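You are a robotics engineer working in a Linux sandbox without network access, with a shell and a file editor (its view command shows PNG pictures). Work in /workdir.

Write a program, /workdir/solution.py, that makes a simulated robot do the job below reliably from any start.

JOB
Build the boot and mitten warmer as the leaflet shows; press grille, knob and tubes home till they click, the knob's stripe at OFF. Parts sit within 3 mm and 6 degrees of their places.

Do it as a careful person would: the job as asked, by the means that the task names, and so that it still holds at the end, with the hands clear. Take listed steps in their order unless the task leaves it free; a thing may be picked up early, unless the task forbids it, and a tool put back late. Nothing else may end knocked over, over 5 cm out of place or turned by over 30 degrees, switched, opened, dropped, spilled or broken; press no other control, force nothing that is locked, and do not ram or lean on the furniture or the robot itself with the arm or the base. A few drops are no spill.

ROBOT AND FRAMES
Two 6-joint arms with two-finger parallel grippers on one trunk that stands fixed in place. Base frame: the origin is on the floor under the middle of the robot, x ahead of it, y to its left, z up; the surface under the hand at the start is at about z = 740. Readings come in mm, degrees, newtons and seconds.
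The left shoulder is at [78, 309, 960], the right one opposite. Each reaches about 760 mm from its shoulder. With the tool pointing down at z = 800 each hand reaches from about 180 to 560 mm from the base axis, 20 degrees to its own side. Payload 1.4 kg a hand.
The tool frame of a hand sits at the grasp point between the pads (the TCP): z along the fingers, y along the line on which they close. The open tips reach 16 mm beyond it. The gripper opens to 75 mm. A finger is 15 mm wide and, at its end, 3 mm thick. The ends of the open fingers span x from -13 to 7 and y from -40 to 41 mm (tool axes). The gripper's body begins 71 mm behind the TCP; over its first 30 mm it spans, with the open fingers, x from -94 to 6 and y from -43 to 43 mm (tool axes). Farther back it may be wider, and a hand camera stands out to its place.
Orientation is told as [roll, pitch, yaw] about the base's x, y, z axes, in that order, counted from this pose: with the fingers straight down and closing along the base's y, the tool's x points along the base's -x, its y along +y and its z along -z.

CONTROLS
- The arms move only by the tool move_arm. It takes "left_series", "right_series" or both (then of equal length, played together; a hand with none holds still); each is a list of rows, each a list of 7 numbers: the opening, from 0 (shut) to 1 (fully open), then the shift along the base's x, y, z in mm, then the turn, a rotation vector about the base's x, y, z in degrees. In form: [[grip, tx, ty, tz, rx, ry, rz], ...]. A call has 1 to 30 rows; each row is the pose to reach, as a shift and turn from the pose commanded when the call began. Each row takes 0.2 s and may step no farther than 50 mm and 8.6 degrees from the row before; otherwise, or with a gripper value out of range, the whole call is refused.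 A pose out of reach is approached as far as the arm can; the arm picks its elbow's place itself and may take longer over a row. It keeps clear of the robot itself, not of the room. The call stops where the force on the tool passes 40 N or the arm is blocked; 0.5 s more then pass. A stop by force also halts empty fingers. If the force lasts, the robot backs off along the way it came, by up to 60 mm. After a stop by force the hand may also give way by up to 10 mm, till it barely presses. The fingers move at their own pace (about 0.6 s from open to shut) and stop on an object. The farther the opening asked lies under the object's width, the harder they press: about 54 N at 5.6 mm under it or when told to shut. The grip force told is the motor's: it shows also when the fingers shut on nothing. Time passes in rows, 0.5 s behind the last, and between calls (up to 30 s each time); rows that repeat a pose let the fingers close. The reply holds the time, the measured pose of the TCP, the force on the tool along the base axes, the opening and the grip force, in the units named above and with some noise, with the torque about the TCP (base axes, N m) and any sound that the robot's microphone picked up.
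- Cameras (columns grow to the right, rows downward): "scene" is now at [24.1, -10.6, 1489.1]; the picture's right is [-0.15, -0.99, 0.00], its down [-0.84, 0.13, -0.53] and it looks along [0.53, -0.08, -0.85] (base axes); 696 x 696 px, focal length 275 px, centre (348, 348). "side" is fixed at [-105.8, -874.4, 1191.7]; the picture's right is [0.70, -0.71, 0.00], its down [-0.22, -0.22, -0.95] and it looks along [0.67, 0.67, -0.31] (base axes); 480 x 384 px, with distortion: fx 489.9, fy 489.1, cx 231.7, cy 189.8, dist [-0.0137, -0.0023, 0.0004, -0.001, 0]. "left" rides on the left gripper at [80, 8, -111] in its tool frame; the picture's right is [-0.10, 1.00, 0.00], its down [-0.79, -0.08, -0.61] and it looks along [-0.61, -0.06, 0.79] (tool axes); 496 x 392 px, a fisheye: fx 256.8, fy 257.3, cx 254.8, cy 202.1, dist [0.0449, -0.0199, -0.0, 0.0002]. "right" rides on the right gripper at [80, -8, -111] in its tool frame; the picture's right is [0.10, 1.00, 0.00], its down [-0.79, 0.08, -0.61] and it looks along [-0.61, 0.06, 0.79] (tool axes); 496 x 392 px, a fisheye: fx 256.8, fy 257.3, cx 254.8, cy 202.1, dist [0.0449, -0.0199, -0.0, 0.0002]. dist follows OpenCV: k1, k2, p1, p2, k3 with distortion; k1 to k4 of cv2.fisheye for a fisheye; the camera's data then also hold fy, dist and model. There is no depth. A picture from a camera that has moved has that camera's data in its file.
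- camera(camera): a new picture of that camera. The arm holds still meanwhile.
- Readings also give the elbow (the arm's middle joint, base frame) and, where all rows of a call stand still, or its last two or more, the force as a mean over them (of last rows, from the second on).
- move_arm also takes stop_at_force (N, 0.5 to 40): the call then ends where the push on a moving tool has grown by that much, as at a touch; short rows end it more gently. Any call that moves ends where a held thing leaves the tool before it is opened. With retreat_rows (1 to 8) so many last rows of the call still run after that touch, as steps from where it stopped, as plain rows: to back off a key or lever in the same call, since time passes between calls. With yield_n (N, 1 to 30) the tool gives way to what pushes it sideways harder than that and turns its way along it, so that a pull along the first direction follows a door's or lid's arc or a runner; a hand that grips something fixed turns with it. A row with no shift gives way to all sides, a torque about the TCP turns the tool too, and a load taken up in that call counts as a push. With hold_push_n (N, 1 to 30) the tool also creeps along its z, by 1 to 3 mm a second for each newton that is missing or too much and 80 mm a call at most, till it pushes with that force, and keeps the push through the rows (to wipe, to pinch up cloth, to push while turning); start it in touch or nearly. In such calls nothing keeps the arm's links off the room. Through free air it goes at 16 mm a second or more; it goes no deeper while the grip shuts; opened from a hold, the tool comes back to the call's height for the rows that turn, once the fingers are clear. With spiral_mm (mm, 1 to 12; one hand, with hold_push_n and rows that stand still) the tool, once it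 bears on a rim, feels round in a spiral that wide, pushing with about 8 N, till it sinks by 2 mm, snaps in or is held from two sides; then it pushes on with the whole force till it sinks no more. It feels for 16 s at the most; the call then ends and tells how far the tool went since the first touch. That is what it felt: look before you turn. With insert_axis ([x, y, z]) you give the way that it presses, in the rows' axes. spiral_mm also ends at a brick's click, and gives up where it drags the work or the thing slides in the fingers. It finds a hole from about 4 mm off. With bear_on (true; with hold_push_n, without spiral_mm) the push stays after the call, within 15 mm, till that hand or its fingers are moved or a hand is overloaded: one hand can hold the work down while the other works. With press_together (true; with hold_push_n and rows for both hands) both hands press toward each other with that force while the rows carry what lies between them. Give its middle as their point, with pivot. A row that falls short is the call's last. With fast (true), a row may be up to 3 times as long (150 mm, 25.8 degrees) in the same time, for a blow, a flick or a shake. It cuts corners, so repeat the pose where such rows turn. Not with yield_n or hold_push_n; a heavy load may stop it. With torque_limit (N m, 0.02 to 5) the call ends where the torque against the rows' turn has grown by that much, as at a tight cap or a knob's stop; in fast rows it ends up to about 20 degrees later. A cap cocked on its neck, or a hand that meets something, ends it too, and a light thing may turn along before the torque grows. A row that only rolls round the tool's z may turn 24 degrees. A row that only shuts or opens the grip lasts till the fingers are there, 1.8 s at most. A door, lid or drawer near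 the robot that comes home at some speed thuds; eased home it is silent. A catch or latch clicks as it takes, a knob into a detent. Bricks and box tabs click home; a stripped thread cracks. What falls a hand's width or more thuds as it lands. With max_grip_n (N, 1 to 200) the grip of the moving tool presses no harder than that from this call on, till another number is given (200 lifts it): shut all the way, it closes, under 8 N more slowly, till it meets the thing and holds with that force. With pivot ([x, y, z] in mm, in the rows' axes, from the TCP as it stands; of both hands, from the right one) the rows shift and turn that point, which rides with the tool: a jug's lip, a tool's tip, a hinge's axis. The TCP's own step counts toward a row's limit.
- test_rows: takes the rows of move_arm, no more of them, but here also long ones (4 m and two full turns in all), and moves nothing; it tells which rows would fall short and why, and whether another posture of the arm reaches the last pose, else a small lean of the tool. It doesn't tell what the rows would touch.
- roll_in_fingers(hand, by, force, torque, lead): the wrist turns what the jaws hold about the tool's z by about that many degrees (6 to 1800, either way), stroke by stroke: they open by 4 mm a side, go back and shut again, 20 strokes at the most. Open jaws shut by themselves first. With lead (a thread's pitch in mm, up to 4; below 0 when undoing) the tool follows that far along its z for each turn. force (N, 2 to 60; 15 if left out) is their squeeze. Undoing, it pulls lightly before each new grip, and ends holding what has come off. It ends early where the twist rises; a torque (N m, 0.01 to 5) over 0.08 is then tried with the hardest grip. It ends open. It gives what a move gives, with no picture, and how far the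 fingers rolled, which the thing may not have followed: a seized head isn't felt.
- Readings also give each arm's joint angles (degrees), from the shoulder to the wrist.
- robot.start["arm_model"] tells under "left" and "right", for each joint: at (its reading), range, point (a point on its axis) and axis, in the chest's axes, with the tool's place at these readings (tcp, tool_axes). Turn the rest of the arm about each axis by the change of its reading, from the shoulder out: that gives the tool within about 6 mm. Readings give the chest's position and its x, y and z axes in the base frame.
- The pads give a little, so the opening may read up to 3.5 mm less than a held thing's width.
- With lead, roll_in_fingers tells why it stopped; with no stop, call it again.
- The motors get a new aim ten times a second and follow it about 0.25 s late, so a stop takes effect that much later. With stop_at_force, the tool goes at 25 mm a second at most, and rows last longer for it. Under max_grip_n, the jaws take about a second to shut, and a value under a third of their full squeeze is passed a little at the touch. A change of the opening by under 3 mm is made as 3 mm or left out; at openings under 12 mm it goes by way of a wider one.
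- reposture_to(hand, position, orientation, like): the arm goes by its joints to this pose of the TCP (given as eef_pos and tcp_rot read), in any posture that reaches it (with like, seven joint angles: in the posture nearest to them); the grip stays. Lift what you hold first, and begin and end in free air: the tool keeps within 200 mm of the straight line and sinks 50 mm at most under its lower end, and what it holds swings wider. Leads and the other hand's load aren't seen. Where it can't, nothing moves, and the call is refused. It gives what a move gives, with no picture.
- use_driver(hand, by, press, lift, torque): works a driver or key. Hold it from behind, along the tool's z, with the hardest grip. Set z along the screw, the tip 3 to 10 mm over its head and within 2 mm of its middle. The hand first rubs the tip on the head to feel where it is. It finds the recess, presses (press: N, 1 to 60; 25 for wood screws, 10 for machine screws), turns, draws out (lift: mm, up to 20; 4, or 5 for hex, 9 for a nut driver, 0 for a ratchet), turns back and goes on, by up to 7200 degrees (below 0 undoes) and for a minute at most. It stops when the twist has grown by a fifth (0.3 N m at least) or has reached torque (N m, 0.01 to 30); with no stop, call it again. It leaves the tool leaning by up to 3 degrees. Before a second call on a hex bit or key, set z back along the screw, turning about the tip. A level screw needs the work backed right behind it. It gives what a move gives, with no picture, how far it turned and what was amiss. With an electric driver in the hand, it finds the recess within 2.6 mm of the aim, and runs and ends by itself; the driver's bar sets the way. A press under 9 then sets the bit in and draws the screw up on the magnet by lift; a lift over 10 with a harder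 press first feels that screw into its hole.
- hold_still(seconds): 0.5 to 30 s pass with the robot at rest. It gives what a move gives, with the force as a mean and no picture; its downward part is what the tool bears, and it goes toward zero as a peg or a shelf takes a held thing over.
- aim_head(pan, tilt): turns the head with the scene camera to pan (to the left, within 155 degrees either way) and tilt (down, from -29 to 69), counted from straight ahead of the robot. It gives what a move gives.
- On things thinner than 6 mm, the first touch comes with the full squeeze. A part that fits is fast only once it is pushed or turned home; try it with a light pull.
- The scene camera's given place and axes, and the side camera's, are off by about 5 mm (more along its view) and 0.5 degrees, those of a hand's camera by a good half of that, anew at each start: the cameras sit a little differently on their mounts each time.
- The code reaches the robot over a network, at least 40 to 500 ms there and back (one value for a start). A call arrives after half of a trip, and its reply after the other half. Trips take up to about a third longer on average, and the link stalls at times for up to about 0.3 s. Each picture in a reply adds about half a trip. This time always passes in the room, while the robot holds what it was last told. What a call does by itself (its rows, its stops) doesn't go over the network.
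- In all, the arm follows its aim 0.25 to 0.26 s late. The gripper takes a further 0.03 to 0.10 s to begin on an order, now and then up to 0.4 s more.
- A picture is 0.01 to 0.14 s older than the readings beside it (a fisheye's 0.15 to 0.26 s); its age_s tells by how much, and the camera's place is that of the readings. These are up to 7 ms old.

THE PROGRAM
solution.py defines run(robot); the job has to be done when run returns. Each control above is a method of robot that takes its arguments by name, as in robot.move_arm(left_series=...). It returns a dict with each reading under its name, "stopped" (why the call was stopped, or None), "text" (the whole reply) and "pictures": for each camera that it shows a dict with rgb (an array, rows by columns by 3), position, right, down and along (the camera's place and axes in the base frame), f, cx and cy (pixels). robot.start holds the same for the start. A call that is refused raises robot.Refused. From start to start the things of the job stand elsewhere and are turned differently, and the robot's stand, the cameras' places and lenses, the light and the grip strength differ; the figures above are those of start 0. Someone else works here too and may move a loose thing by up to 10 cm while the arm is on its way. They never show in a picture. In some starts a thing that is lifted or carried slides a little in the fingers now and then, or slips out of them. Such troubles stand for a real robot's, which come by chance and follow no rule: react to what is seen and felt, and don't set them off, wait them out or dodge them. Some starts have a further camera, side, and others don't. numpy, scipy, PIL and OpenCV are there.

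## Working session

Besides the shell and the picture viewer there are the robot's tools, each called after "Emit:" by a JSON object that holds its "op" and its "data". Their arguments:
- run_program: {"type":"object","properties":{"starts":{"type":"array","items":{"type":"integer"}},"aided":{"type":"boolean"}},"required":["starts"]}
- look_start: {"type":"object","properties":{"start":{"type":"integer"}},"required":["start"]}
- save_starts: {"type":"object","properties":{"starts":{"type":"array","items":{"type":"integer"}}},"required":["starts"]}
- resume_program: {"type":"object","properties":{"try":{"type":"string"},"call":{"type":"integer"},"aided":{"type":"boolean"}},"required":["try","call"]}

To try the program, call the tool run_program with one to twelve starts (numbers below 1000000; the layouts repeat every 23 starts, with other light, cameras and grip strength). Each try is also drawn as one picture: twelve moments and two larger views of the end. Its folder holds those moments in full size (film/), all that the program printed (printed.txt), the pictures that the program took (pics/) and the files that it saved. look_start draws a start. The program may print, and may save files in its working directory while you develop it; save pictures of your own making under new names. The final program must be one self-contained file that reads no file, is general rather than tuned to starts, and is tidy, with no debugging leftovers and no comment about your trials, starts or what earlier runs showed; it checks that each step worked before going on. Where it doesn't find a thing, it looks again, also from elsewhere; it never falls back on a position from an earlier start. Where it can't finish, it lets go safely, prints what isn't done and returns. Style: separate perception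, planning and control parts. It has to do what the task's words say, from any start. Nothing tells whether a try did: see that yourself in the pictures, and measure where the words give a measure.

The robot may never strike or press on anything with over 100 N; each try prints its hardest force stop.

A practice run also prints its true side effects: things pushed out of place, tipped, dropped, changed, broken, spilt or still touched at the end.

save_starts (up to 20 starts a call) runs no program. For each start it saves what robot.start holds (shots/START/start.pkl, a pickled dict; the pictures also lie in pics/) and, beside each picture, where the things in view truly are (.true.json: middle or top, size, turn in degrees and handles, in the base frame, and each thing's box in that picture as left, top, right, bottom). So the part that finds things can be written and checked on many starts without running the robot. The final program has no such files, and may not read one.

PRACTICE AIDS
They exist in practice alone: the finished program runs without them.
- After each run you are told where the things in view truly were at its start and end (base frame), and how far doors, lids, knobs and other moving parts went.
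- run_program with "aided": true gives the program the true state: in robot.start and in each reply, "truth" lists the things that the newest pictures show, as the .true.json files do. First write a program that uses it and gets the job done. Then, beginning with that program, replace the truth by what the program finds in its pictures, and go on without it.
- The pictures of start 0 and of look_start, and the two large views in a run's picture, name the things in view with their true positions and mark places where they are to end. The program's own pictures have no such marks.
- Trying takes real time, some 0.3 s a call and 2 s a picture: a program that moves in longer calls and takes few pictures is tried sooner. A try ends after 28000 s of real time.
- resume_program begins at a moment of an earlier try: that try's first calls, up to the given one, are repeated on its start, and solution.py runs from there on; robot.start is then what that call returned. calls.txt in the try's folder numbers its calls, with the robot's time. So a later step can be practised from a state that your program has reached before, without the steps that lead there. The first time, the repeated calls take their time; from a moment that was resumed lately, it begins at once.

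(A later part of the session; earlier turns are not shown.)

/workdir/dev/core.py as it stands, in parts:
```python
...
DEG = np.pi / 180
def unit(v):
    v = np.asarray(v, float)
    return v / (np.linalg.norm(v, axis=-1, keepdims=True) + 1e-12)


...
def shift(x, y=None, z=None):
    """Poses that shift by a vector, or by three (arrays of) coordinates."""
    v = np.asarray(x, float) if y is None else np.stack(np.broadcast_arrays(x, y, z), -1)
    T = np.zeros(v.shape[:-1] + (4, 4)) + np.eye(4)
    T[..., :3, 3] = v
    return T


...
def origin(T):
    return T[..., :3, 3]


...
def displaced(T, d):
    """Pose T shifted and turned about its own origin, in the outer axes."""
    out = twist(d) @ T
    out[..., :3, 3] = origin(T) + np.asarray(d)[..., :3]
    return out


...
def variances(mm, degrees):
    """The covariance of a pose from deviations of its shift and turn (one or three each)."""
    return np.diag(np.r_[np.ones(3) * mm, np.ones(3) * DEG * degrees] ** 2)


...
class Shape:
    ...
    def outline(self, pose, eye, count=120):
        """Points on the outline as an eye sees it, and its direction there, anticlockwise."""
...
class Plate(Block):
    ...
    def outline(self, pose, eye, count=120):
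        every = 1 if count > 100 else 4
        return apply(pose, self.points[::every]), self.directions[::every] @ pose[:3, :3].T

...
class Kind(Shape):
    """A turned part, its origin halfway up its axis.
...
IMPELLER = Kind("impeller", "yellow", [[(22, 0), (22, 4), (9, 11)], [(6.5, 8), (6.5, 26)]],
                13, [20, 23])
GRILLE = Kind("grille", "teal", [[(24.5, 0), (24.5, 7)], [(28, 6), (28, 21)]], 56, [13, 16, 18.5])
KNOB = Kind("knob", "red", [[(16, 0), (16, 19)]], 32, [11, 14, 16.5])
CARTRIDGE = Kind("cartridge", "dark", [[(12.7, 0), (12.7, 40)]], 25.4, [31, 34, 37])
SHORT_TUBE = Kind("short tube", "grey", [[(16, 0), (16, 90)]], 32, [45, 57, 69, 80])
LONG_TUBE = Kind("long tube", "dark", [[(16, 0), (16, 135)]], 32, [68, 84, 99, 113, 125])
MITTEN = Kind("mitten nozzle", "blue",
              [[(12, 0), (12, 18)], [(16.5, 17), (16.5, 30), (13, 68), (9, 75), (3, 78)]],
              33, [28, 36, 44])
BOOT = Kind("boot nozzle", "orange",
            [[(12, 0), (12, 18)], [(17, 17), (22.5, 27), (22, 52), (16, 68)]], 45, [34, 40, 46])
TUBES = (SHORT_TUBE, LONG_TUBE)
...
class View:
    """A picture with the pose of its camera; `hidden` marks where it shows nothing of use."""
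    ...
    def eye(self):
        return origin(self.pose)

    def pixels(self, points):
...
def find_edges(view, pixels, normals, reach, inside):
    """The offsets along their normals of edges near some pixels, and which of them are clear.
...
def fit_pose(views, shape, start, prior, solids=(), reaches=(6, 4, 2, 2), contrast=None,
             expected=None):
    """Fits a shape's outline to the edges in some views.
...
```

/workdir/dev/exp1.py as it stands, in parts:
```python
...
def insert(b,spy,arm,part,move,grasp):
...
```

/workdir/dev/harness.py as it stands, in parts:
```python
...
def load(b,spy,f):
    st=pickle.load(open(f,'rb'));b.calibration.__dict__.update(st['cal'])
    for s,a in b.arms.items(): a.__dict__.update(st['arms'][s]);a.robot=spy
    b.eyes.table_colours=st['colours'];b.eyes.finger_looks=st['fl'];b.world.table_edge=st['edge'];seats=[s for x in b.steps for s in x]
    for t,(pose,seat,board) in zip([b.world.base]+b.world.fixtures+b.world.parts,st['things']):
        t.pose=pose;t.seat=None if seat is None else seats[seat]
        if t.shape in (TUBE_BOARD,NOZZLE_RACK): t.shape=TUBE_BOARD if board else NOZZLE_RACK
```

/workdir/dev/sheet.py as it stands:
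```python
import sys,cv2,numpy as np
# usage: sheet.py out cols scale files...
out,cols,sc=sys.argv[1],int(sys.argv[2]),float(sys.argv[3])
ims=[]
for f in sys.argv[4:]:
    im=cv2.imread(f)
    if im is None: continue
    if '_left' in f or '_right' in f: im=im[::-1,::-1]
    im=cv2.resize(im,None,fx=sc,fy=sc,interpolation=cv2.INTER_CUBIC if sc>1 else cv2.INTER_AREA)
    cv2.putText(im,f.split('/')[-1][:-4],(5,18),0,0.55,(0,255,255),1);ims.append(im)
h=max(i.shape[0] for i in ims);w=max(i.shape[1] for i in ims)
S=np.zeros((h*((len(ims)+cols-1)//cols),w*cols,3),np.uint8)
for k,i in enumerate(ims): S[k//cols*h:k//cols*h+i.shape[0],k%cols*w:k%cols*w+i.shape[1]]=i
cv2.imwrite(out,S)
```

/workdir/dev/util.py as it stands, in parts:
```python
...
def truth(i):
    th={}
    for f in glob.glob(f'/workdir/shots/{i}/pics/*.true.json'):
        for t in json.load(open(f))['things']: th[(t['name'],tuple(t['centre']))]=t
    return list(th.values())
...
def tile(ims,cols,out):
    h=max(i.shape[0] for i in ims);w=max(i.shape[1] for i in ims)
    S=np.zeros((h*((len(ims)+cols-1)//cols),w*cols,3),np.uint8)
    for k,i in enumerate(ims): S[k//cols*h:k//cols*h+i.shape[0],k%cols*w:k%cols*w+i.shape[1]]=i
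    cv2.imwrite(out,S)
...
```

```bash
cd /workdir && cat runs/012_start21/printed.txt | cut -c1-200 | head -150; ls runs/012_start21 | head -80
```

```text
   fit impeller sup 0.73 vis 1.00 moved [-0.3 -0.2  1.3  0.1  0.   0. ]
   fit impeller sup 0.50 vis 1.00 moved [ 0.8 -1.6 -1.5  0.2 -0.1 -0. ]
   fit impeller sup 0.75 vis 1.00 moved [ 0.5  0.   2.2 -0.1 -0.1 -0. ]
   fit impeller sup 0.69 vis 1.00 moved [-0.5  0.9 -1.3  0.2  0.1 -0. ]
   fit grille sup 0.86 vis 0.86 moved [ 6.4 -0.1 -0.7  0.1  0.1  0. ]
   fit grille sup 0.83 vis 0.98 moved [-7.   2.8  0.8 -0.2 -0.1 -0. ]
   fit grille sup 0.42 vis 0.75 moved [ 3.4  0.7 -2.3  0.  -0.   0. ]
   fit grille sup 0.86 vis 1.00 moved [ 4.4 -1.4  0.3  0.1  0.   0. ]
   fit short tube sup 0.72 vis 1.00 moved [ 1.6 -3.3  2.5 -4.6 -5.7 -4.3]
   fit short tube sup 0.96 vis 1.00 moved [-4.4  2.9 -0.2 -1.3 -1.7 -1.7]
   fit Plate sup 0.98 vis 0.84 moved [-0.8 -0.3  0.3 -0.1  0.1 -0.1]
   fit short tube sup 0.96 vis 1.00 moved [0.6 0.3 0.7 1.  1.3 1.4]
   fit short tube sup 0.65 vis 0.99 moved [ 1.7 -1.3 -0.2 -0.1 -0.   0.3]
   fit long tube sup 0.80 vis 0.71 moved [ 4.4  6.6 -2.6  1.2 -0.  -0. ]
   fit long tube sup 0.60 vis 1.00 moved [-1.3 -2.5 -0.8  0.7 -0.   0.3]
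   fit long tube sup 0.83 vis 1.00 moved [ 2.8  0.7  0.5  0.1 -0.   1.7]
   fit long tube sup 0.53 vis 1.00 moved [-0.  -1.3  0.3 -0.9 -0.1  2.2]
   fit knob sup 0.92 vis 1.00 moved [ 5.  -0.6  0.   0.1 -0.1  0. ]
   fit knob sup 0.00 vis 0.00 moved [0. 0. 0. 0. 0. 0.]
   fit knob sup 0.98 vis 1.00 moved [ 0.5 -3.2 -1.7 -0.   0.1 -0. ]
   fit knob sup 0.96 vis 1.00 moved [-1.5 -0.6 -3.2 -0.1 -0.   0. ]
   fit cartridge sup 0.78 vis 1.00 moved [ 1.3  3.  -0.1 -0.1 -0.2  0. ]
   fit cartridge sup 0.76 vis 1.00 moved [-0.2 -5.3  0.7  0.   0.1  0. ]
   fit cartridge sup 0.75 vis 1.00 moved [ 2.5  2.7 -0.3 -0.   0.1 -0. ]
   fit cartridge sup 0.82 vis 1.00 moved [-0.7  2.6 -0.1  0.2  0.2 -0. ]
   fit mitten nozzle sup 0.71 vis 1.00 moved [-0.1  2.3  0.8  0.1 -0.   0. ]
   fit mitten nozzle sup 0.64 vis 0.86 moved [-5.   2.9  0.  -0.1  0.1 -0. ]
   fit mitten nozzle sup 0.54 vis 1.00 moved [ 5.7 -3.1 -0.2  0.  -0.1  0. ]
   fit mitten nozzle sup 0.73 vis 1.00 moved [-1.6  1.5  2.9 -0.   0.1 -0. ]
   fit boot nozzle sup 0.76 vis 1.00 moved [ 0.2 -4.1  1.9  0.1  0.1  0. ]
   fit boot nozzle sup 0.74 vis 1.00 moved [-0.7  2.3  0.1 -0.2 -0.1  0. ]
   fit boot nozzle sup 0.71 vis 1.00 moved [ 1.5 -2.3  0.1 -0.   0.1 -0. ]
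   fit boot nozzle sup 0.82 vis 1.00 moved [-0.3  1.9  2.6  0.2  0.  -0. ]
   fit knob sup 0.93 vis 1.00 moved [-3.2  0.6 -0.1  0.   0.  -0. ]
   fit Plate sup 1.00 vis 0.72 moved [-0.7 -1.1  0.4  0.1 -0.1  0.1]
   fit knob sup 0.98 vis 0.54 moved [ 2.  -0.5  1.1  1.   1.9  0. ]
[[-0.9  0.4 -0.1  0.6]
 [ 0.4  0.9  0.  -0.4]
 [ 0.1  0.  -1.  13.9]
 [ 0.   0.   0.   1. ]] [[-0.9  0.4 -0.  -1.8]
 [ 0.4  0.9  0.   0.4]
 [ 0.   0.  -1.  12.7]
 [ 0.   0.   0.   1. ]]
probe -20.0 0 n87 [-21.   -1.4   2.1] [-21.8  -3.5 -16.3] [-3.4 -2.5  0.5]
probe -18.0 0 n89 [-18.6   0.1   4.2] [-20.6  -3.4 -16.8] [-4.3 -1.7  1.4]
probe -16.0 0 n91 [-16.8  -0.    4.7] [-16.1  -1.   -7.3] [0.3 0.  5.4]
probe -14.0 0 n93 [-14.4   0.1   4.7] [-15.5  -1.9  -7. ] [-2.9 -1.2  4.2]
probe -12.0 0 n95 [-12.6  -0.4   4.4] [-11.7  -1.3  -7.1] [4.9 2.5 4.5]
probe -10.0 0 n97 [-11.    0.1   2.7] [-11.   -1.6  -6.9] [-1.   0.4  3.5]
probe -8.0 0 n99 [-8.3 -1.3  4.9] [-8.1 -2.5 -6.8] [-1.1 -0.6  2.7]
probe -6.0 0 n101 [-7.1 -0.5  2.6] [-6.6 -2.2 -6.9] [-2.9 -1.3  2.9]
probe -4.0 0 n103 [-4.3 -0.   4.8] [-6.2 -2.7 -7. ] [-4.2 -1.4  3.4]
probe -2.0 0 n105 [-1.5 -0.8  6. ] [-2.2 -2.5 -6.9] [-1.7 -0.4  3.4]
probe 0.0 0 n107 [-1.5 -1.6  3. ] [-0.4 -2.4 -7.4] [0.6 0.8 4.5]
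probe 2.0 0 n109 [ 1.7 -1.4  3.5] [ 1.7 -2.2 -7.2] [-0.4 -0.1  3.8]
probe 4.0 0 n111 [ 3.4 -1.3  4.3] [ 4.9 -1.6 -6.6] [6.5 2.4 5.1]
probe 6.0 0 n113 [ 4.3 -0.7  1.5] [ 6.4 -2.3 -7. ] [-7.2 -2.9  2.8]
probe 8.0 0 n115 [ 6.2 -2.3  1. ] [ 7.4 -2.4 -7.2] [0.9 0.3 5.4]
probe 10.0 0 n117 [10.1 -0.3  5.3] [ 8.8 -1.9 -6.9] [-1.4 -0.2  4.2]
probe 12.0 0 n119 [10.5 -1.5  3.7] [12.7 -1.1 -6.6] [1.1 1.3 6.2]
probe 14.0 0 n121 [12.6 -0.1  1.6] [13.4 -2.3 -7. ] [-0.6  0.   3.9]
probe 16.0 0 n123 [15.2 -0.5  5.3] [16.4 -1.6 -6.9] [5.4 2.7 4.9]
probe 18.0 0 n125 [17.3 -0.4  3. ] [16.7 -1.8 -6.8] [-2.9 -0.8  3.3]
probe 20.0 0 n127 [18.4 -1.4  3.4] [ 18.3  -5.3 -17.6] [-12.   -4.4   0.3]
probe 0 -8.0 n129 [ -1.5 -11.4  -1. ] [ -0.6 -11.7  -7. ] [-2.4 -1.6  4.8]
probe 0 -6.0 n131 [ 1.8 -9.4  4.6] [ 0.7 -9.8 -6.9] [-0.8 -0.6  2.6]
probe 0 -4.0 n133 [ 0.3 -5.7  0.9] [-0.4 -6.9 -7.3] [-8.8 -3.   3.5]
probe 0 -2.0 n135 [-0.3 -4.4  4.6] [-0.6 -4.9 -7.2] [1.9 0.5 4.9]
probe 0 0.0 n137 [-0.2 -2.4  3.1] [-0.1 -2.9 -6.9] [-1.2 -0.8  4.1]
probe 0 2.0 n139 [-0.5 -0.5  3.3] [ 1.8 -0.6 -8.7] [6.7 3.8 4.1]
probe 0 4.0 n141 [0.3 1.  1.2] [ 1.3  0.1 -9. ] [ 0.5 -0.3  3.4]
probe 0 6.0 n143 [-0.9  3.3  3.2] [-0.5  2.4 -7.2] [-10.3  -4.    3.3]
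probe 0 8.0 n145 [-0.3  5.2  2.5] [-0.3  4.7 -7.1] [-3.2 -1.5  3.3]
   TEXT 147 stopped in row 1 (right hand): the force on the tool changed by as much as was asked; the commanded pose now lies on the row's line, as far along as the tool got ["right joints allow a tur
blocked stopped in row 1 (right hand): the force on the tool changed by as much as was asked; the commanded pose now lies on the row's line, as far along as the tool got
clock: 407.9
left_eef_pos: [211.6, 517.7, 1030.4]
left_tcp_rot: [0.2, -10.1, 54.9]
left_force: [0.3, -0.5, 0.4]
left_torque: [0.01, 0.03, -0.02]
left_width: 75.0
left_gripper_force: 0.0
left_joint angles: [-55.0, -0.1, 0.0, 92.3, 77.8, 90.2, 0.0]
left_elbow: [70.8, 316.1, 1223.9]
right_eef_pos: [431.3, -71.8, 852.1]
right_tcp_rot: [0.7, 4.8, -25.2]
right_force: [2.6, 0.7, 1.0]
right_torque: [-0.03, 0.04, -0.02]
right_width: 30.8
right_gripper_force: 53.2
right_joint angles: [25.5, 50.2, 0.0, 62.9, 69.4, 85.9, 50.6]
right_elbow: [261.0, -204.0, 1129.0]
chest position: [0.1, -0.0, 960.0]
chest axes: [[1.0, 0.0, 0.0], [0.0, 1.0, 0.0], [0.0, 0.0, 1.0]]
head pan, tilt: [1.6, 53.4]
[ 0. -0.  0. -0. -0.  0.]
calls.pkl
calls.txt
film
film.png
grasp.pkl
pics
printed.txt
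shapes.pkl
solution.py
state85.pkl
v003_0_shape.jpg
v005_0_shape.jpg
v008_0_shape.jpg
v010_0_shape.jpg
v012_0_shape.jpg
v014_0_shape.jpg
v016_0_shape.jpg
v019_0_shape.jpg
v021_0_shape.jpg
v023_0_shape.jpg
v025_0_shape.jpg
v027_0_shape.jpg
v029_0_shape.jpg
v031_0_shape.jpg
v033_0_shape.jpg
v035_0_shape.jpg
v038_0_shape.jpg
v040_0_shape.jpg
v042_0_shape.jpg
v044_0_shape.jpg
v046_0_shape.jpg
v048_0_shape.jpg
v050_0_shape.jpg
v052_0_shape.jpg
v054_0_shape.jpg
v056_0_shape.jpg
v058_0_shape.jpg
v060_0_shape.jpg
v062_0_shape.jpg
v064_0_shape.jpg
v066_0_shape.jpg
v068_0_shape.jpg
v083_0_pick.jpg
v085_0_held.jpg
```

```bash
cd /workdir && ls runs/012_start21/film && python dev/sheet.py view/a.png 2 0.7 runs/012_start21/v083_0_pick.jpg runs/012_start21/v085_0_held.jpg
```

```text
00_0s.png
01_30s.png
02_60s.png
03_79s.png
04_97s.png
05_122s.png
06_160s.png
07_199s.png
08_239s.png
09_281s.png
10_351s.png
11_408s.png
```

View /workdir/view/a.png

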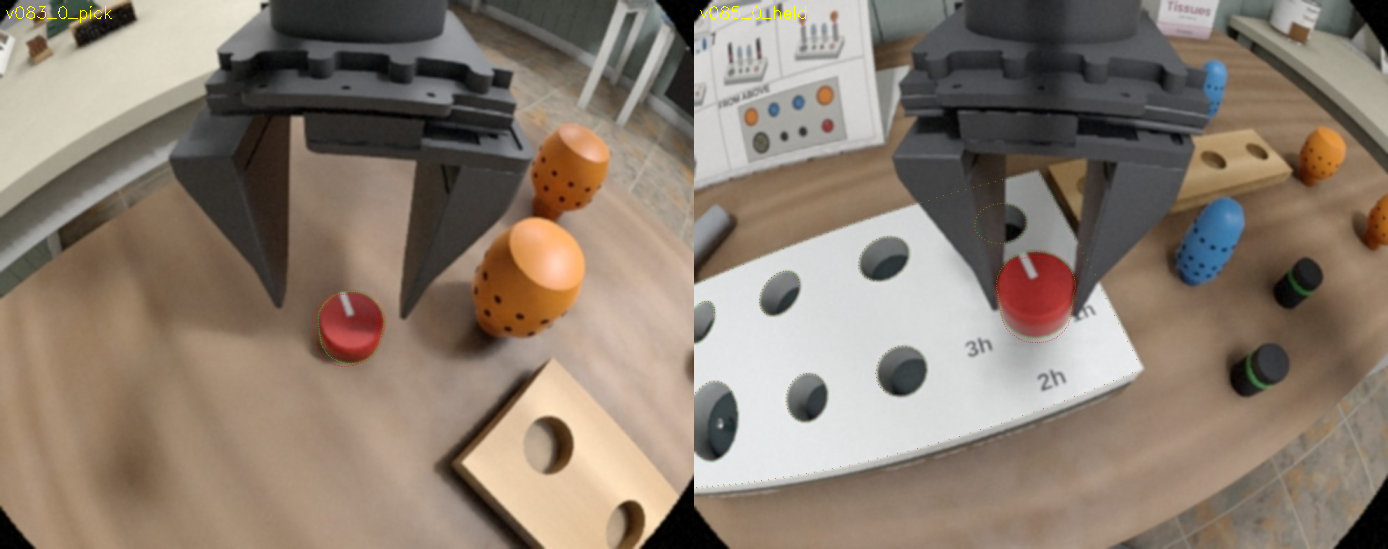

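```bash
cd /workdir && python -c "
import cv2
for f in ['09_281s','10_351s','11_408s']:
    print(cv2.imread(f'runs/012_start21/film/{f}.png').shape)
" && python dev/sheet.py view/a.png 2 1.0 runs/012_start21/film/09_281s.png runs/012_start21/film/10_351s.png; python - <<'E'
import sys;sys.path.insert(0,'/workdir/dev')
from util import *
for t in truth(21): print({k:v for k,v in t.items() if k not in('box',)})
E
```

```text
(400, 640, 3)
(400, 640, 3)
(400, 640, 3)
{'name': 'blower base', 'centre': [468.0, 27.0, 773.0], 'size': [300.0, 150.0, 67.0], 'yaw': -89.0, 'tilt': 0, 'foot_top_z': [740.0, 807.0]}
{'name': 'fan impeller', 'centre': [366.0, 245.0, 753.0], 'size': [45.0, 45.0, 26.0], 'yaw': 126.0, 'tilt': 0, 'foot_top_z': [740.0, 766.0]}
{'name': 'charcoal cartridge', 'centre': [408.0, -286.0, 760.0], 'size': [26.0, 26.0, 40.0], 'yaw': 120.0, 'tilt': 0, 'foot_top_z': [740.0, 780.0]}
{'name': 'charcoal cartridge', 'centre': [368.0, -208.0, 760.0], 'size': [26.0, 26.0, 40.0], 'yaw': 153.0, 'tilt': 0, 'foot_top_z': [740.0, 780.0]}
{'name': 'boot nozzle', 'centre': [511.0, -431.0, 774.0], 'size': [46.0, 46.0, 69.0], 'yaw': 22.0, 'tilt': 0, 'foot_top_z': [740.0, 809.0]}
{'name': 'mitten nozzle', 'centre': [458.0, -214.0, 779.0], 'size': [35.0, 35.0, 78.0], 'yaw': 103.0, 'tilt': 0, 'foot_top_z': [740.0, 818.0]}
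{'name': 'mitten nozzle', 'centre': [633.0, -355.0, 779.0], 'size': [35.0, 35.0, 78.0], 'yaw': 157.0, 'tilt': 0, 'foot_top_z': [740.0, 818.0]}
{'name': 'boot nozzle', 'centre': [411.0, -456.0, 774.0], 'size': [46.0, 46.0, 69.0], 'yaw': -68.0, 'tilt': 0, 'foot_top_z': [740.0, 809.0]}
{'name': 'long air tube', 'centre': [385.0, 457.0, 756.0], 'size': [32.0, 31.0, 135.0], 'yaw': -180.0, 'tilt': 90, 'foot_top_z': [740.0, 771.0]}
{'name': 'short air tube', 'centre': [498.0, 268.0, 762.0], 'size': [32.0, 31.0, 90.0], 'yaw': 48.0, 'tilt': 82, 'foot_top_z': [738.0, 785.0]}
{'name': 'short air tube', 'centre': [627.0, 210.0, 762.0], 'size': [32.0, 31.0, 90.0], 'yaw': -132.0, 'tilt': 81, 'foot_top_z': [738.0, 786.0]}
{'name': 'long air tube', 'centre': [709.0, 363.0, 756.0], 'size': [32.0, 31.0, 135.0], 'yaw': -17.0, 'tilt': 90, 'foot_top_z': [734.0, 778.0]}
{'name': 'fan grille', 'centre': [366.0, 358.0, 750.0], 'size': [56.0, 56.0, 21.0], 'yaw': 93.0, 'tilt': 0, 'foot_top_z': [740.0, 761.0]}
{'name': 'timer knob', 'centre': [578.0, -476.0, 749.0], 'size': [32.0, 32.0, 19.0], 'yaw': 158.0, 'tilt': 0, 'foot_top_z': [740.0, 759.0]}
{'name': 'nozzle rack', 'centre': [550.0, -270.0, 749.0], 'size': [250.0, 70.0, 18.0], 'yaw': -90.0, 'tilt': 0, 'foot_top_z': [740.0, 758.0]}
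{'name': 'tube board', 'centre': [569.0, 341.0, 753.0], 'size': [250.0, 70.0, 26.0], 'yaw': -93.0, 'tilt': 0, 'foot_top_z': [740.0, 766.0]}
```

View /workdir/view/a.png

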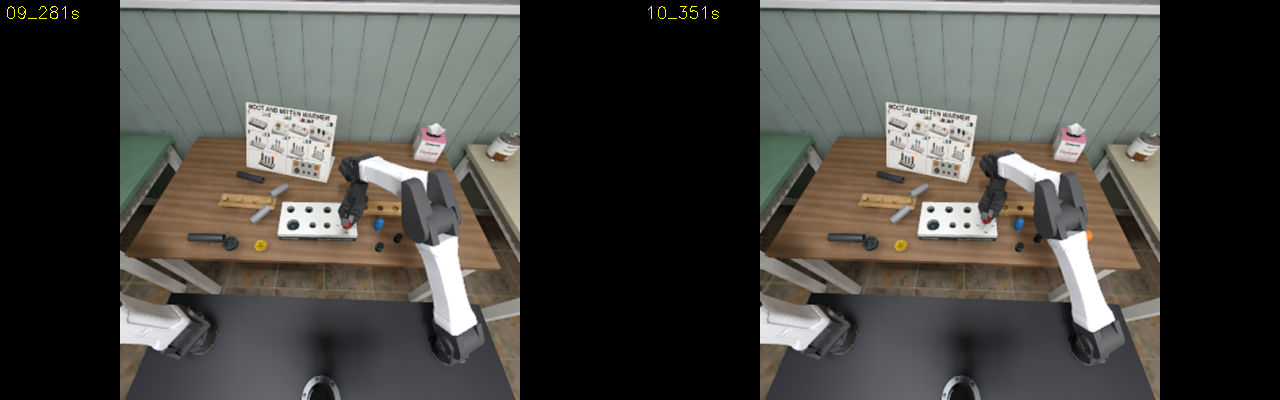

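```bash
cd /workdir && cat > /tmp/sh.py <<'E'
import sys;sys.path.insert(0,'/workdir/dev')
from util import *
D=pickle.load(open('/workdir/runs/012_start21/shapes.pkl','rb'))
K={k.name:k for k in (IMPELLER,GRILLE,SHORT_TUBE,LONG_TUBE,KNOB,CARTRIDGE,MITTEN,BOOT)}
def views(name):
    for n,pose,d in D:
        if n==name:
            v=View.__new__(View);v.__dict__.update(d);yield pose,v
def rectified(v,pose,half,px=330):
    # pinhole view centred on the part, part axis upright
    al=unit(origin(pose)-v.eye);up=pose[:3,2]-al*(al@pose[:3,2]);up=unit(up);rt=np.cross(al,up)
    a=np.linspace(-half,half,px);X,Y=np.meshgrid(a,-a)
    P=origin(pose)+X[...,None]*rt+Y[...,None]*up
    im=cv2.remap(v.rgb,np.float32(v.pixels(P)),None,cv2.INTER_CUBIC)
    im=(255*(np.clip(im,0,255)/255.)**.65).astype(np.uint8)[:,:,::-1].copy()
    def pr(Q):
        d=Q-v.eye;d=d*(np.linalg.norm(origin(pose)-v.eye)/(d@al))[:,None]
        return np.c_[(d@rt+half),(half-d@up)]*(px-1)/(2*half)
    return im,pr
if __name__=='__main__':
    ims=[]
    for name in sys.argv[1:]:
        k=K[name]
        for pose,v in views(name):
            f=fit_pose([v],k,pose,variances(5,(.5,.5,0)) if k not in TUBES else variances(5,3),reaches=(5,3,2,2))
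            im,pr=rectified(v,f.pose,max(k.length/2,k.radius)*1.35)
            for u in pr(k.outline(f.pose,v.eye,70)[0]): cv2.circle(im,tuple(int(round(x)) for x in u),1,(0,255,0),-1)
            print(name,'elev',round(np.degrees(np.arcsin(unit(v.eye-origin(f.pose))[2]))),'dist',round(np.linalg.norm(v.eye-origin(f.pose))),'sup',round(f.support,2),origin(f.pose))
            ims.append(im)
    tile(ims,4,'/workdir/view/a.png')
E
python /tmp/sh.py impeller "mitten nozzle" "boot nozzle"
```

```text
impeller elev 15 dist 153 sup 0.72 [362.24 240.57 754.4 ]
impeller elev 27 dist 159 sup 0.49 [362.9  237.   750.93]
impeller elev 47 dist 177 sup 0.76 [364.07 238.64 755.52]
impeller elev 27 dist 157 sup 0.71 [363.5  240.04 753.72]
mitten nozzle elev 16 dist 185 sup 0.73 [ 450.55 -216.82  779.84]
mitten nozzle elev 17 dist 178 sup 0.58 [ 449.24 -219.7   779.7 ]
mitten nozzle elev 16 dist 182 sup 0.55 [ 451.24 -216.98  779.58]
mitten nozzle elev 72 dist 151 sup 0.78 [ 449.82 -215.08  783.56]
boot nozzle elev 14 dist 208 sup 0.72 [ 401.91 -463.12  775.86]
boot nozzle elev 15 dist 203 sup 0.74 [ 401.15 -460.83  775.91]
boot nozzle elev 15 dist 206 sup 0.67 [ 402.47 -462.92  776.1 ]
boot nozzle elev 71 dist 203 sup 0.89 [ 402.44 -461.63  780.29]
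```

View /workdir/view/a.png

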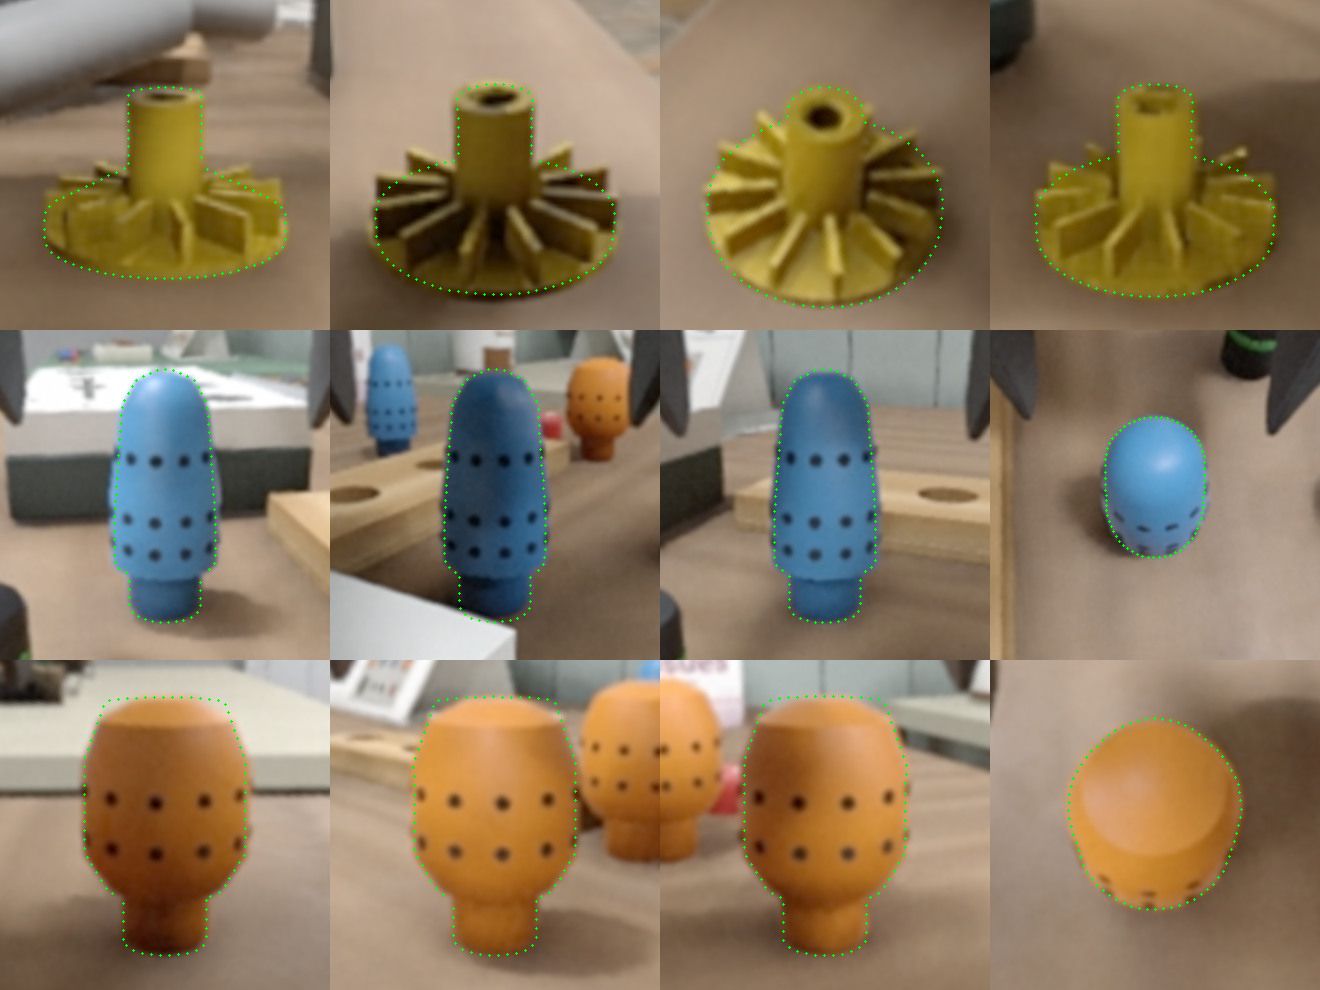

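```bash
cd /workdir && python /tmp/sh.py grille knob cartridge "short tube"
```

```text
grille elev 14 dist 209 sup 0.84 [366.99 356.64 750.69]
grille elev 26 dist 208 sup 0.86 [362.93 356.9  750.82]
grille elev 44 dist 209 sup 0.75 [362.36 354.02 750.36]
grille elev 16 dist 206 sup 0.86 [367.13 356.07 750.84]
knob elev 16 dist 211 sup 0.89 [ 570.87 -479.78  749.51]
knob elev 28 dist 183 sup 0.04 [ 568.38 -481.7   748.5 ]
knob elev 36 dist 184 sup 0.98 [ 571.32 -483.    747.79]
knob elev 61 dist 190 sup 0.96 [ 570.07 -483.75  744.16]
cartridge elev 15 dist 159 sup 0.82 [ 362.16 -209.5   759.85]
cartridge elev 16 dist 155 sup 0.68 [ 360.24 -212.27  762.03]
cartridge elev 16 dist 157 sup 0.75 [ 364.3  -212.07  760.31]
cartridge elev 16 dist 158 sup 0.88 [ 363.6  -209.51  760.18]
short tube elev 15 dist 182 sup 0.7 [498.5  260.01 762.  ]
short tube elev 49 dist 180 sup 0.96 [494.3  263.01 761.73]
short tube elev 39 dist 207 sup 0.93 [495.06 263.3  762.47]
short tube elev 14 dist 204 sup 0.63 [496.58 261.96 762.23]
```

View /workdir/view/a.png

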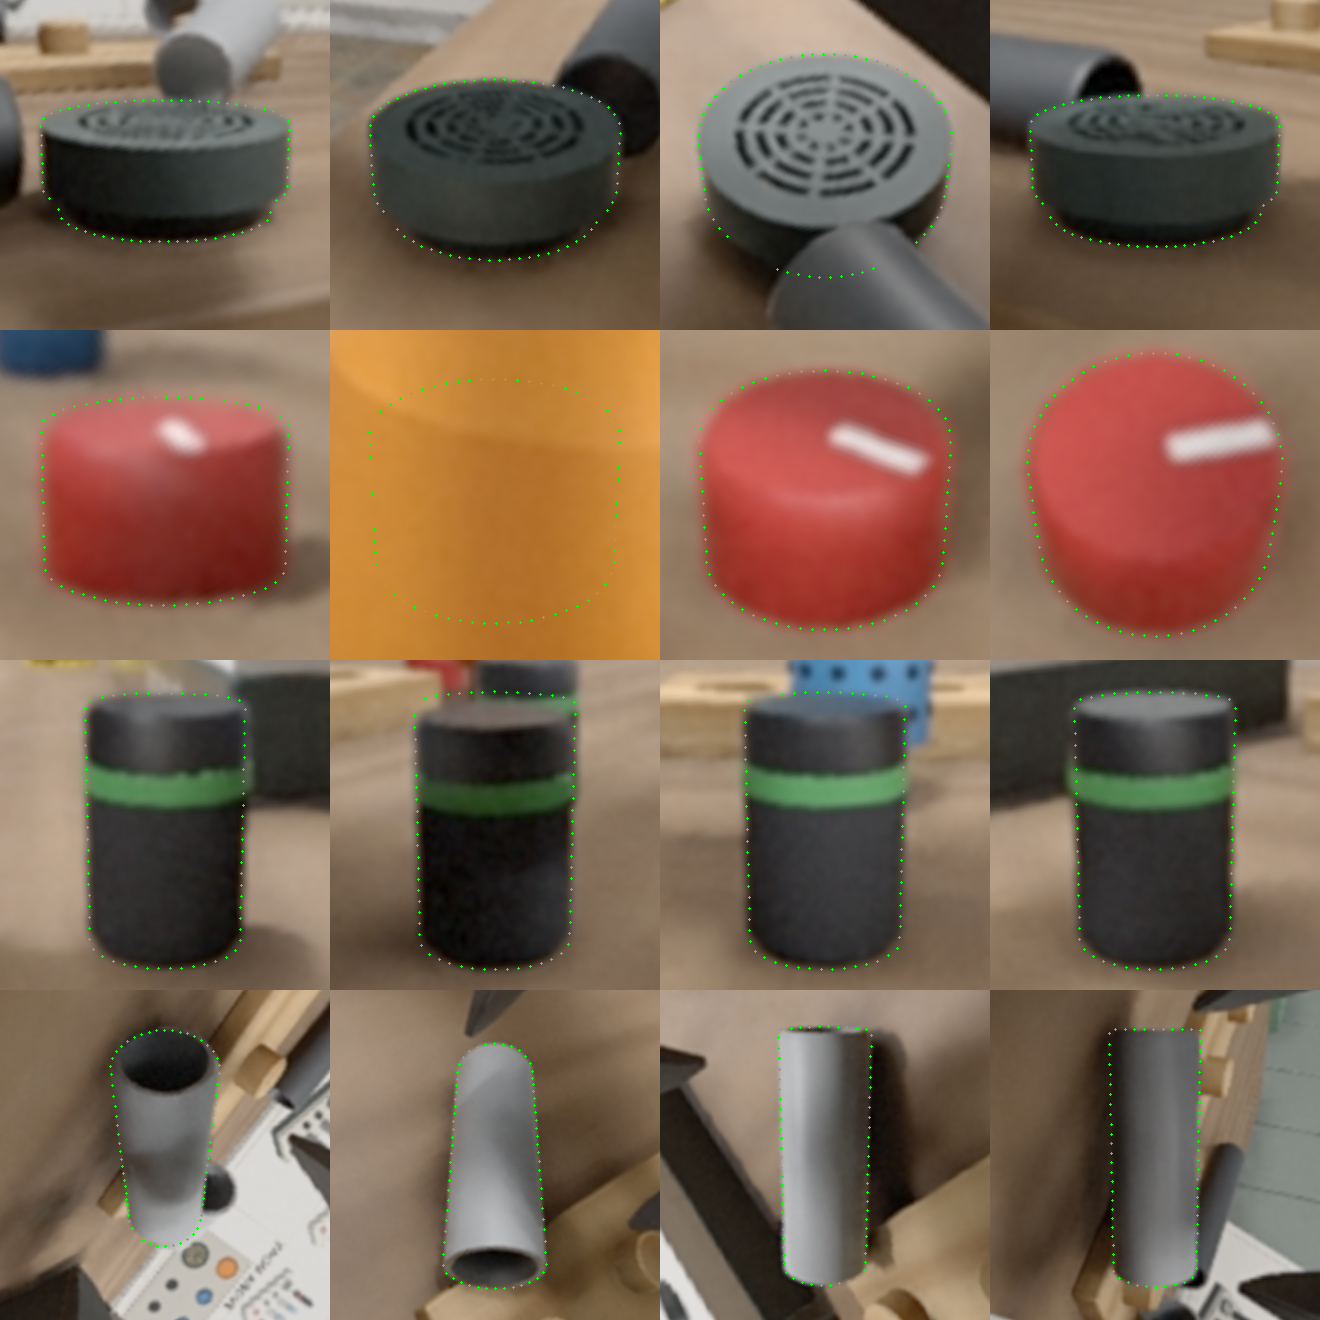

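```bash
cd /workdir && cat > /tmp/sf.py <<'E'
import sys;sys.path.insert(0,'/workdir/dev');sys.path.insert(0,'/tmp')
from sh import *
from scipy.optimize import least_squares
from scipy.spatial import cKDTree
M={
'knob':(lambda p:[[(p[0],0),(p[0],p[1]-p[2]),(p[0]-p[2],p[1])]],[15.5,18,.7]),
'cartridge':(lambda p:[[(p[0]-p[1],0),(p[0],2),(p[0],40)]],[12.5,.5]),
'grille':(lambda p:[[(p[1]-p[4],0),(p[1],p[2]+1)],[(p[0],p[2]),(p[0],p[3])]],[27.5,24,6,20,1]),
'short tube':(lambda p:[[(p[0],0),(p[0],90)]],[15.5]),
'long tube':(lambda p:[[(p[0],0),(p[0],135)]],[15.5]),
'mitten nozzle':(lambda p:[[(p[0]-p[1],0),(p[0],2),(p[0],p[2]+1)],[(p[3],p[2]),(p[4],24),(p[5],36),(p[6],50),(p[7],62),(p[8],70),(p[9],75),(p[10],78)]],[11.8,.5,17,16,17,17,15,14,12,8.5,3]),
'boot nozzle':(lambda p:[[(p[0]-p[1],0),(p[0],2),(p[0],p[2]+1)],[(p[3],p[2]),(p[4],22),(p[5],28),(p[6],36),(p[7],46),(p[8],56),(p[9],64),(p[10],67),(2,69)]],[11.8,.5,17,14,19,21.5,22.5,22.5,21,17,10]),
'impeller':(lambda p:[[(p[0],0),(p[0],p[1]),(p[2],p[3])],[(p[4],5),(p[4],26)]],[22,2,20,9,6.5]),
}
ims=[]
for name in sys.argv[1:]:
    mk,p0=M[name];k0=K[name];p0=np.array(p0,float);p=p0.copy()
    V=[]
    for pose,v in views(name):
        f=fit_pose([v],k0,pose,variances(5,(.5,.5,0)) if k0 not in TUBES else variances(5,3),reaches=(5,3,2,2))
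        if f.support>.45: V.append((f.pose@shift(0,0,-k0.length/2),v))
    X=np.zeros((len(V),6));tube=k0 in TUBES
    def kind(p): return Kind(name,k0.colour,mk(p),1,[1])
    def pose(k,T,x): return displaced(T@shift(0,0,k.length/2),x*[1,1,1,DEG,DEG,DEG])
    def ol(k,T,v,n):
        P,Dr=k.outline(T,v.eye,n);u=v.pixels(P);return u,unit(v.pixels(P+.1*Dr)-u)[:,::-1]*[-1,1]
    for it in range(3):
        k=kind(p);E=[]
        for (T,v),x in zip(V,X):
            u,nn=ol(k,pose(k,T,x),v,150);o,c=find_edges(v,u,nn,2,k.colour);E.append((u+o[:,None]*nn)[c])
        def res(z):
            p=z[:len(p0)];X=z[len(p0):].reshape(-1,6);k=kind(p);r=[]
            for (T,v),x,e in zip(V,X,E):
                u,nn=ol(k,pose(k,T,x),v,400);j=cKDTree(u).query(e)[1];r.append(((e-u[j])*nn[j]).sum(1)/.4)
            C=np.array([origin(T)+x[:3] for (T,v),x in zip(V,X)])
            return np.concatenate(r+[((C-C.mean(0))/1.5).ravel(),(p-p0)/3,X[:,3:].ravel()/(3 if tube else .3)])
        def jac(z):
            r=res(z);return np.array([(res(z+.15*d)-res(z-.15*d))/.3 for d in np.eye(len(z))]).T
        s=least_squares(res,np.r_[p,X.ravel()],jac,loss='cauchy',max_nfev=6);p=s.x[:len(p0)];X=s.x[len(p0):].reshape(-1,6)
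    print(name,p,'rms px',np.median(abs(s.fun))*.4*1.48);k=kind(p)
    for (T,v),x in zip(V,X):
        print('   ',origin(T)+x[:3]);P=pose(k,T,x)
        im,pr=rectified(v,P,max(k.length/2,k.radius)*1.35,260)
        for u in pr(k.outline(P,v.eye,70)[0]): cv2.circle(im,tuple(int(round(x)) for x in u),0,(0,255,0),-1)
        ims.append(im)
tile(ims,5,'/workdir/view/a.png')
E
time python /tmp/sf.py knob cartridge grille "short tube" "long tube" "mitten nozzle" "boot nozzle" impeller
```

```text
knob [15.71 19.48  2.38] rms px 0.1583728980915914
    [ 568.82 -482.71  741.2 ]
    [ 566.78 -484.19  742.25]
    [ 567.59 -482.19  741.11]
cartridge [13.    1.59] rms px 0.22225275810575146
    [ 362.56 -210.65  739.71]
    [ 361.8  -214.47  740.18]
    [ 363.46 -212.15  740.21]
    [ 362.91 -209.65  739.91]
grille [27.77 27.45  7.02 21.18  4.91] rms px 0.1771567566486125
    [364.39 358.05 740.42]
    [363.9  353.91 741.15]
    [363.35 355.41 741.11]
    [364.76 354.2  740.7 ]
short tube [16.19] rms px 0.23792250442858678
    [532.23 228.96 767.71]
    [525.68 232.59 768.13]
    [526.84 231.53 767.93]
    [529.28 231.61 768.47]
long tube [15.6] rms px 0.4283451328570527
    [384.6  389.15 757.85]
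    [384.43 388.58 757.05]
    [388.28 387.93 756.04]
    [392.76 386.97 759.26]
mitten nozzle [12.11  1.33 17.92 17.4  17.   17.87 15.   14.44 12.64  9.54  5.33] rms px 0.3098745889758699
    [ 450.86 -215.86  739.92]
    [ 451.1  -222.76  739.55]
    [ 452.27 -216.71  739.61]
    [ 450.   -217.47  738.86]
boot nozzle [11.97  1.22 17.55 16.26 19.69 22.64 22.5  23.24 21.11 17.21 10.99] rms px 0.3681017176274837
    [ 401.76 -461.17  742.01]
    [ 399.86 -462.84  742.38]
    [ 400.43 -462.05  742.55]
    [ 402.45 -460.23  743.23]
impeller [21.69  5.73 21.3   8.56  6.92] rms px 0.35652841389130474
    [363.71 240.51 740.14]
    [363.76 239.77 738.58]
    [363.84 239.09 741.06]
    [363.35 239.74 740.73]
real	0m26.912s
user	0m35.137s
sys	0m0.323s
```

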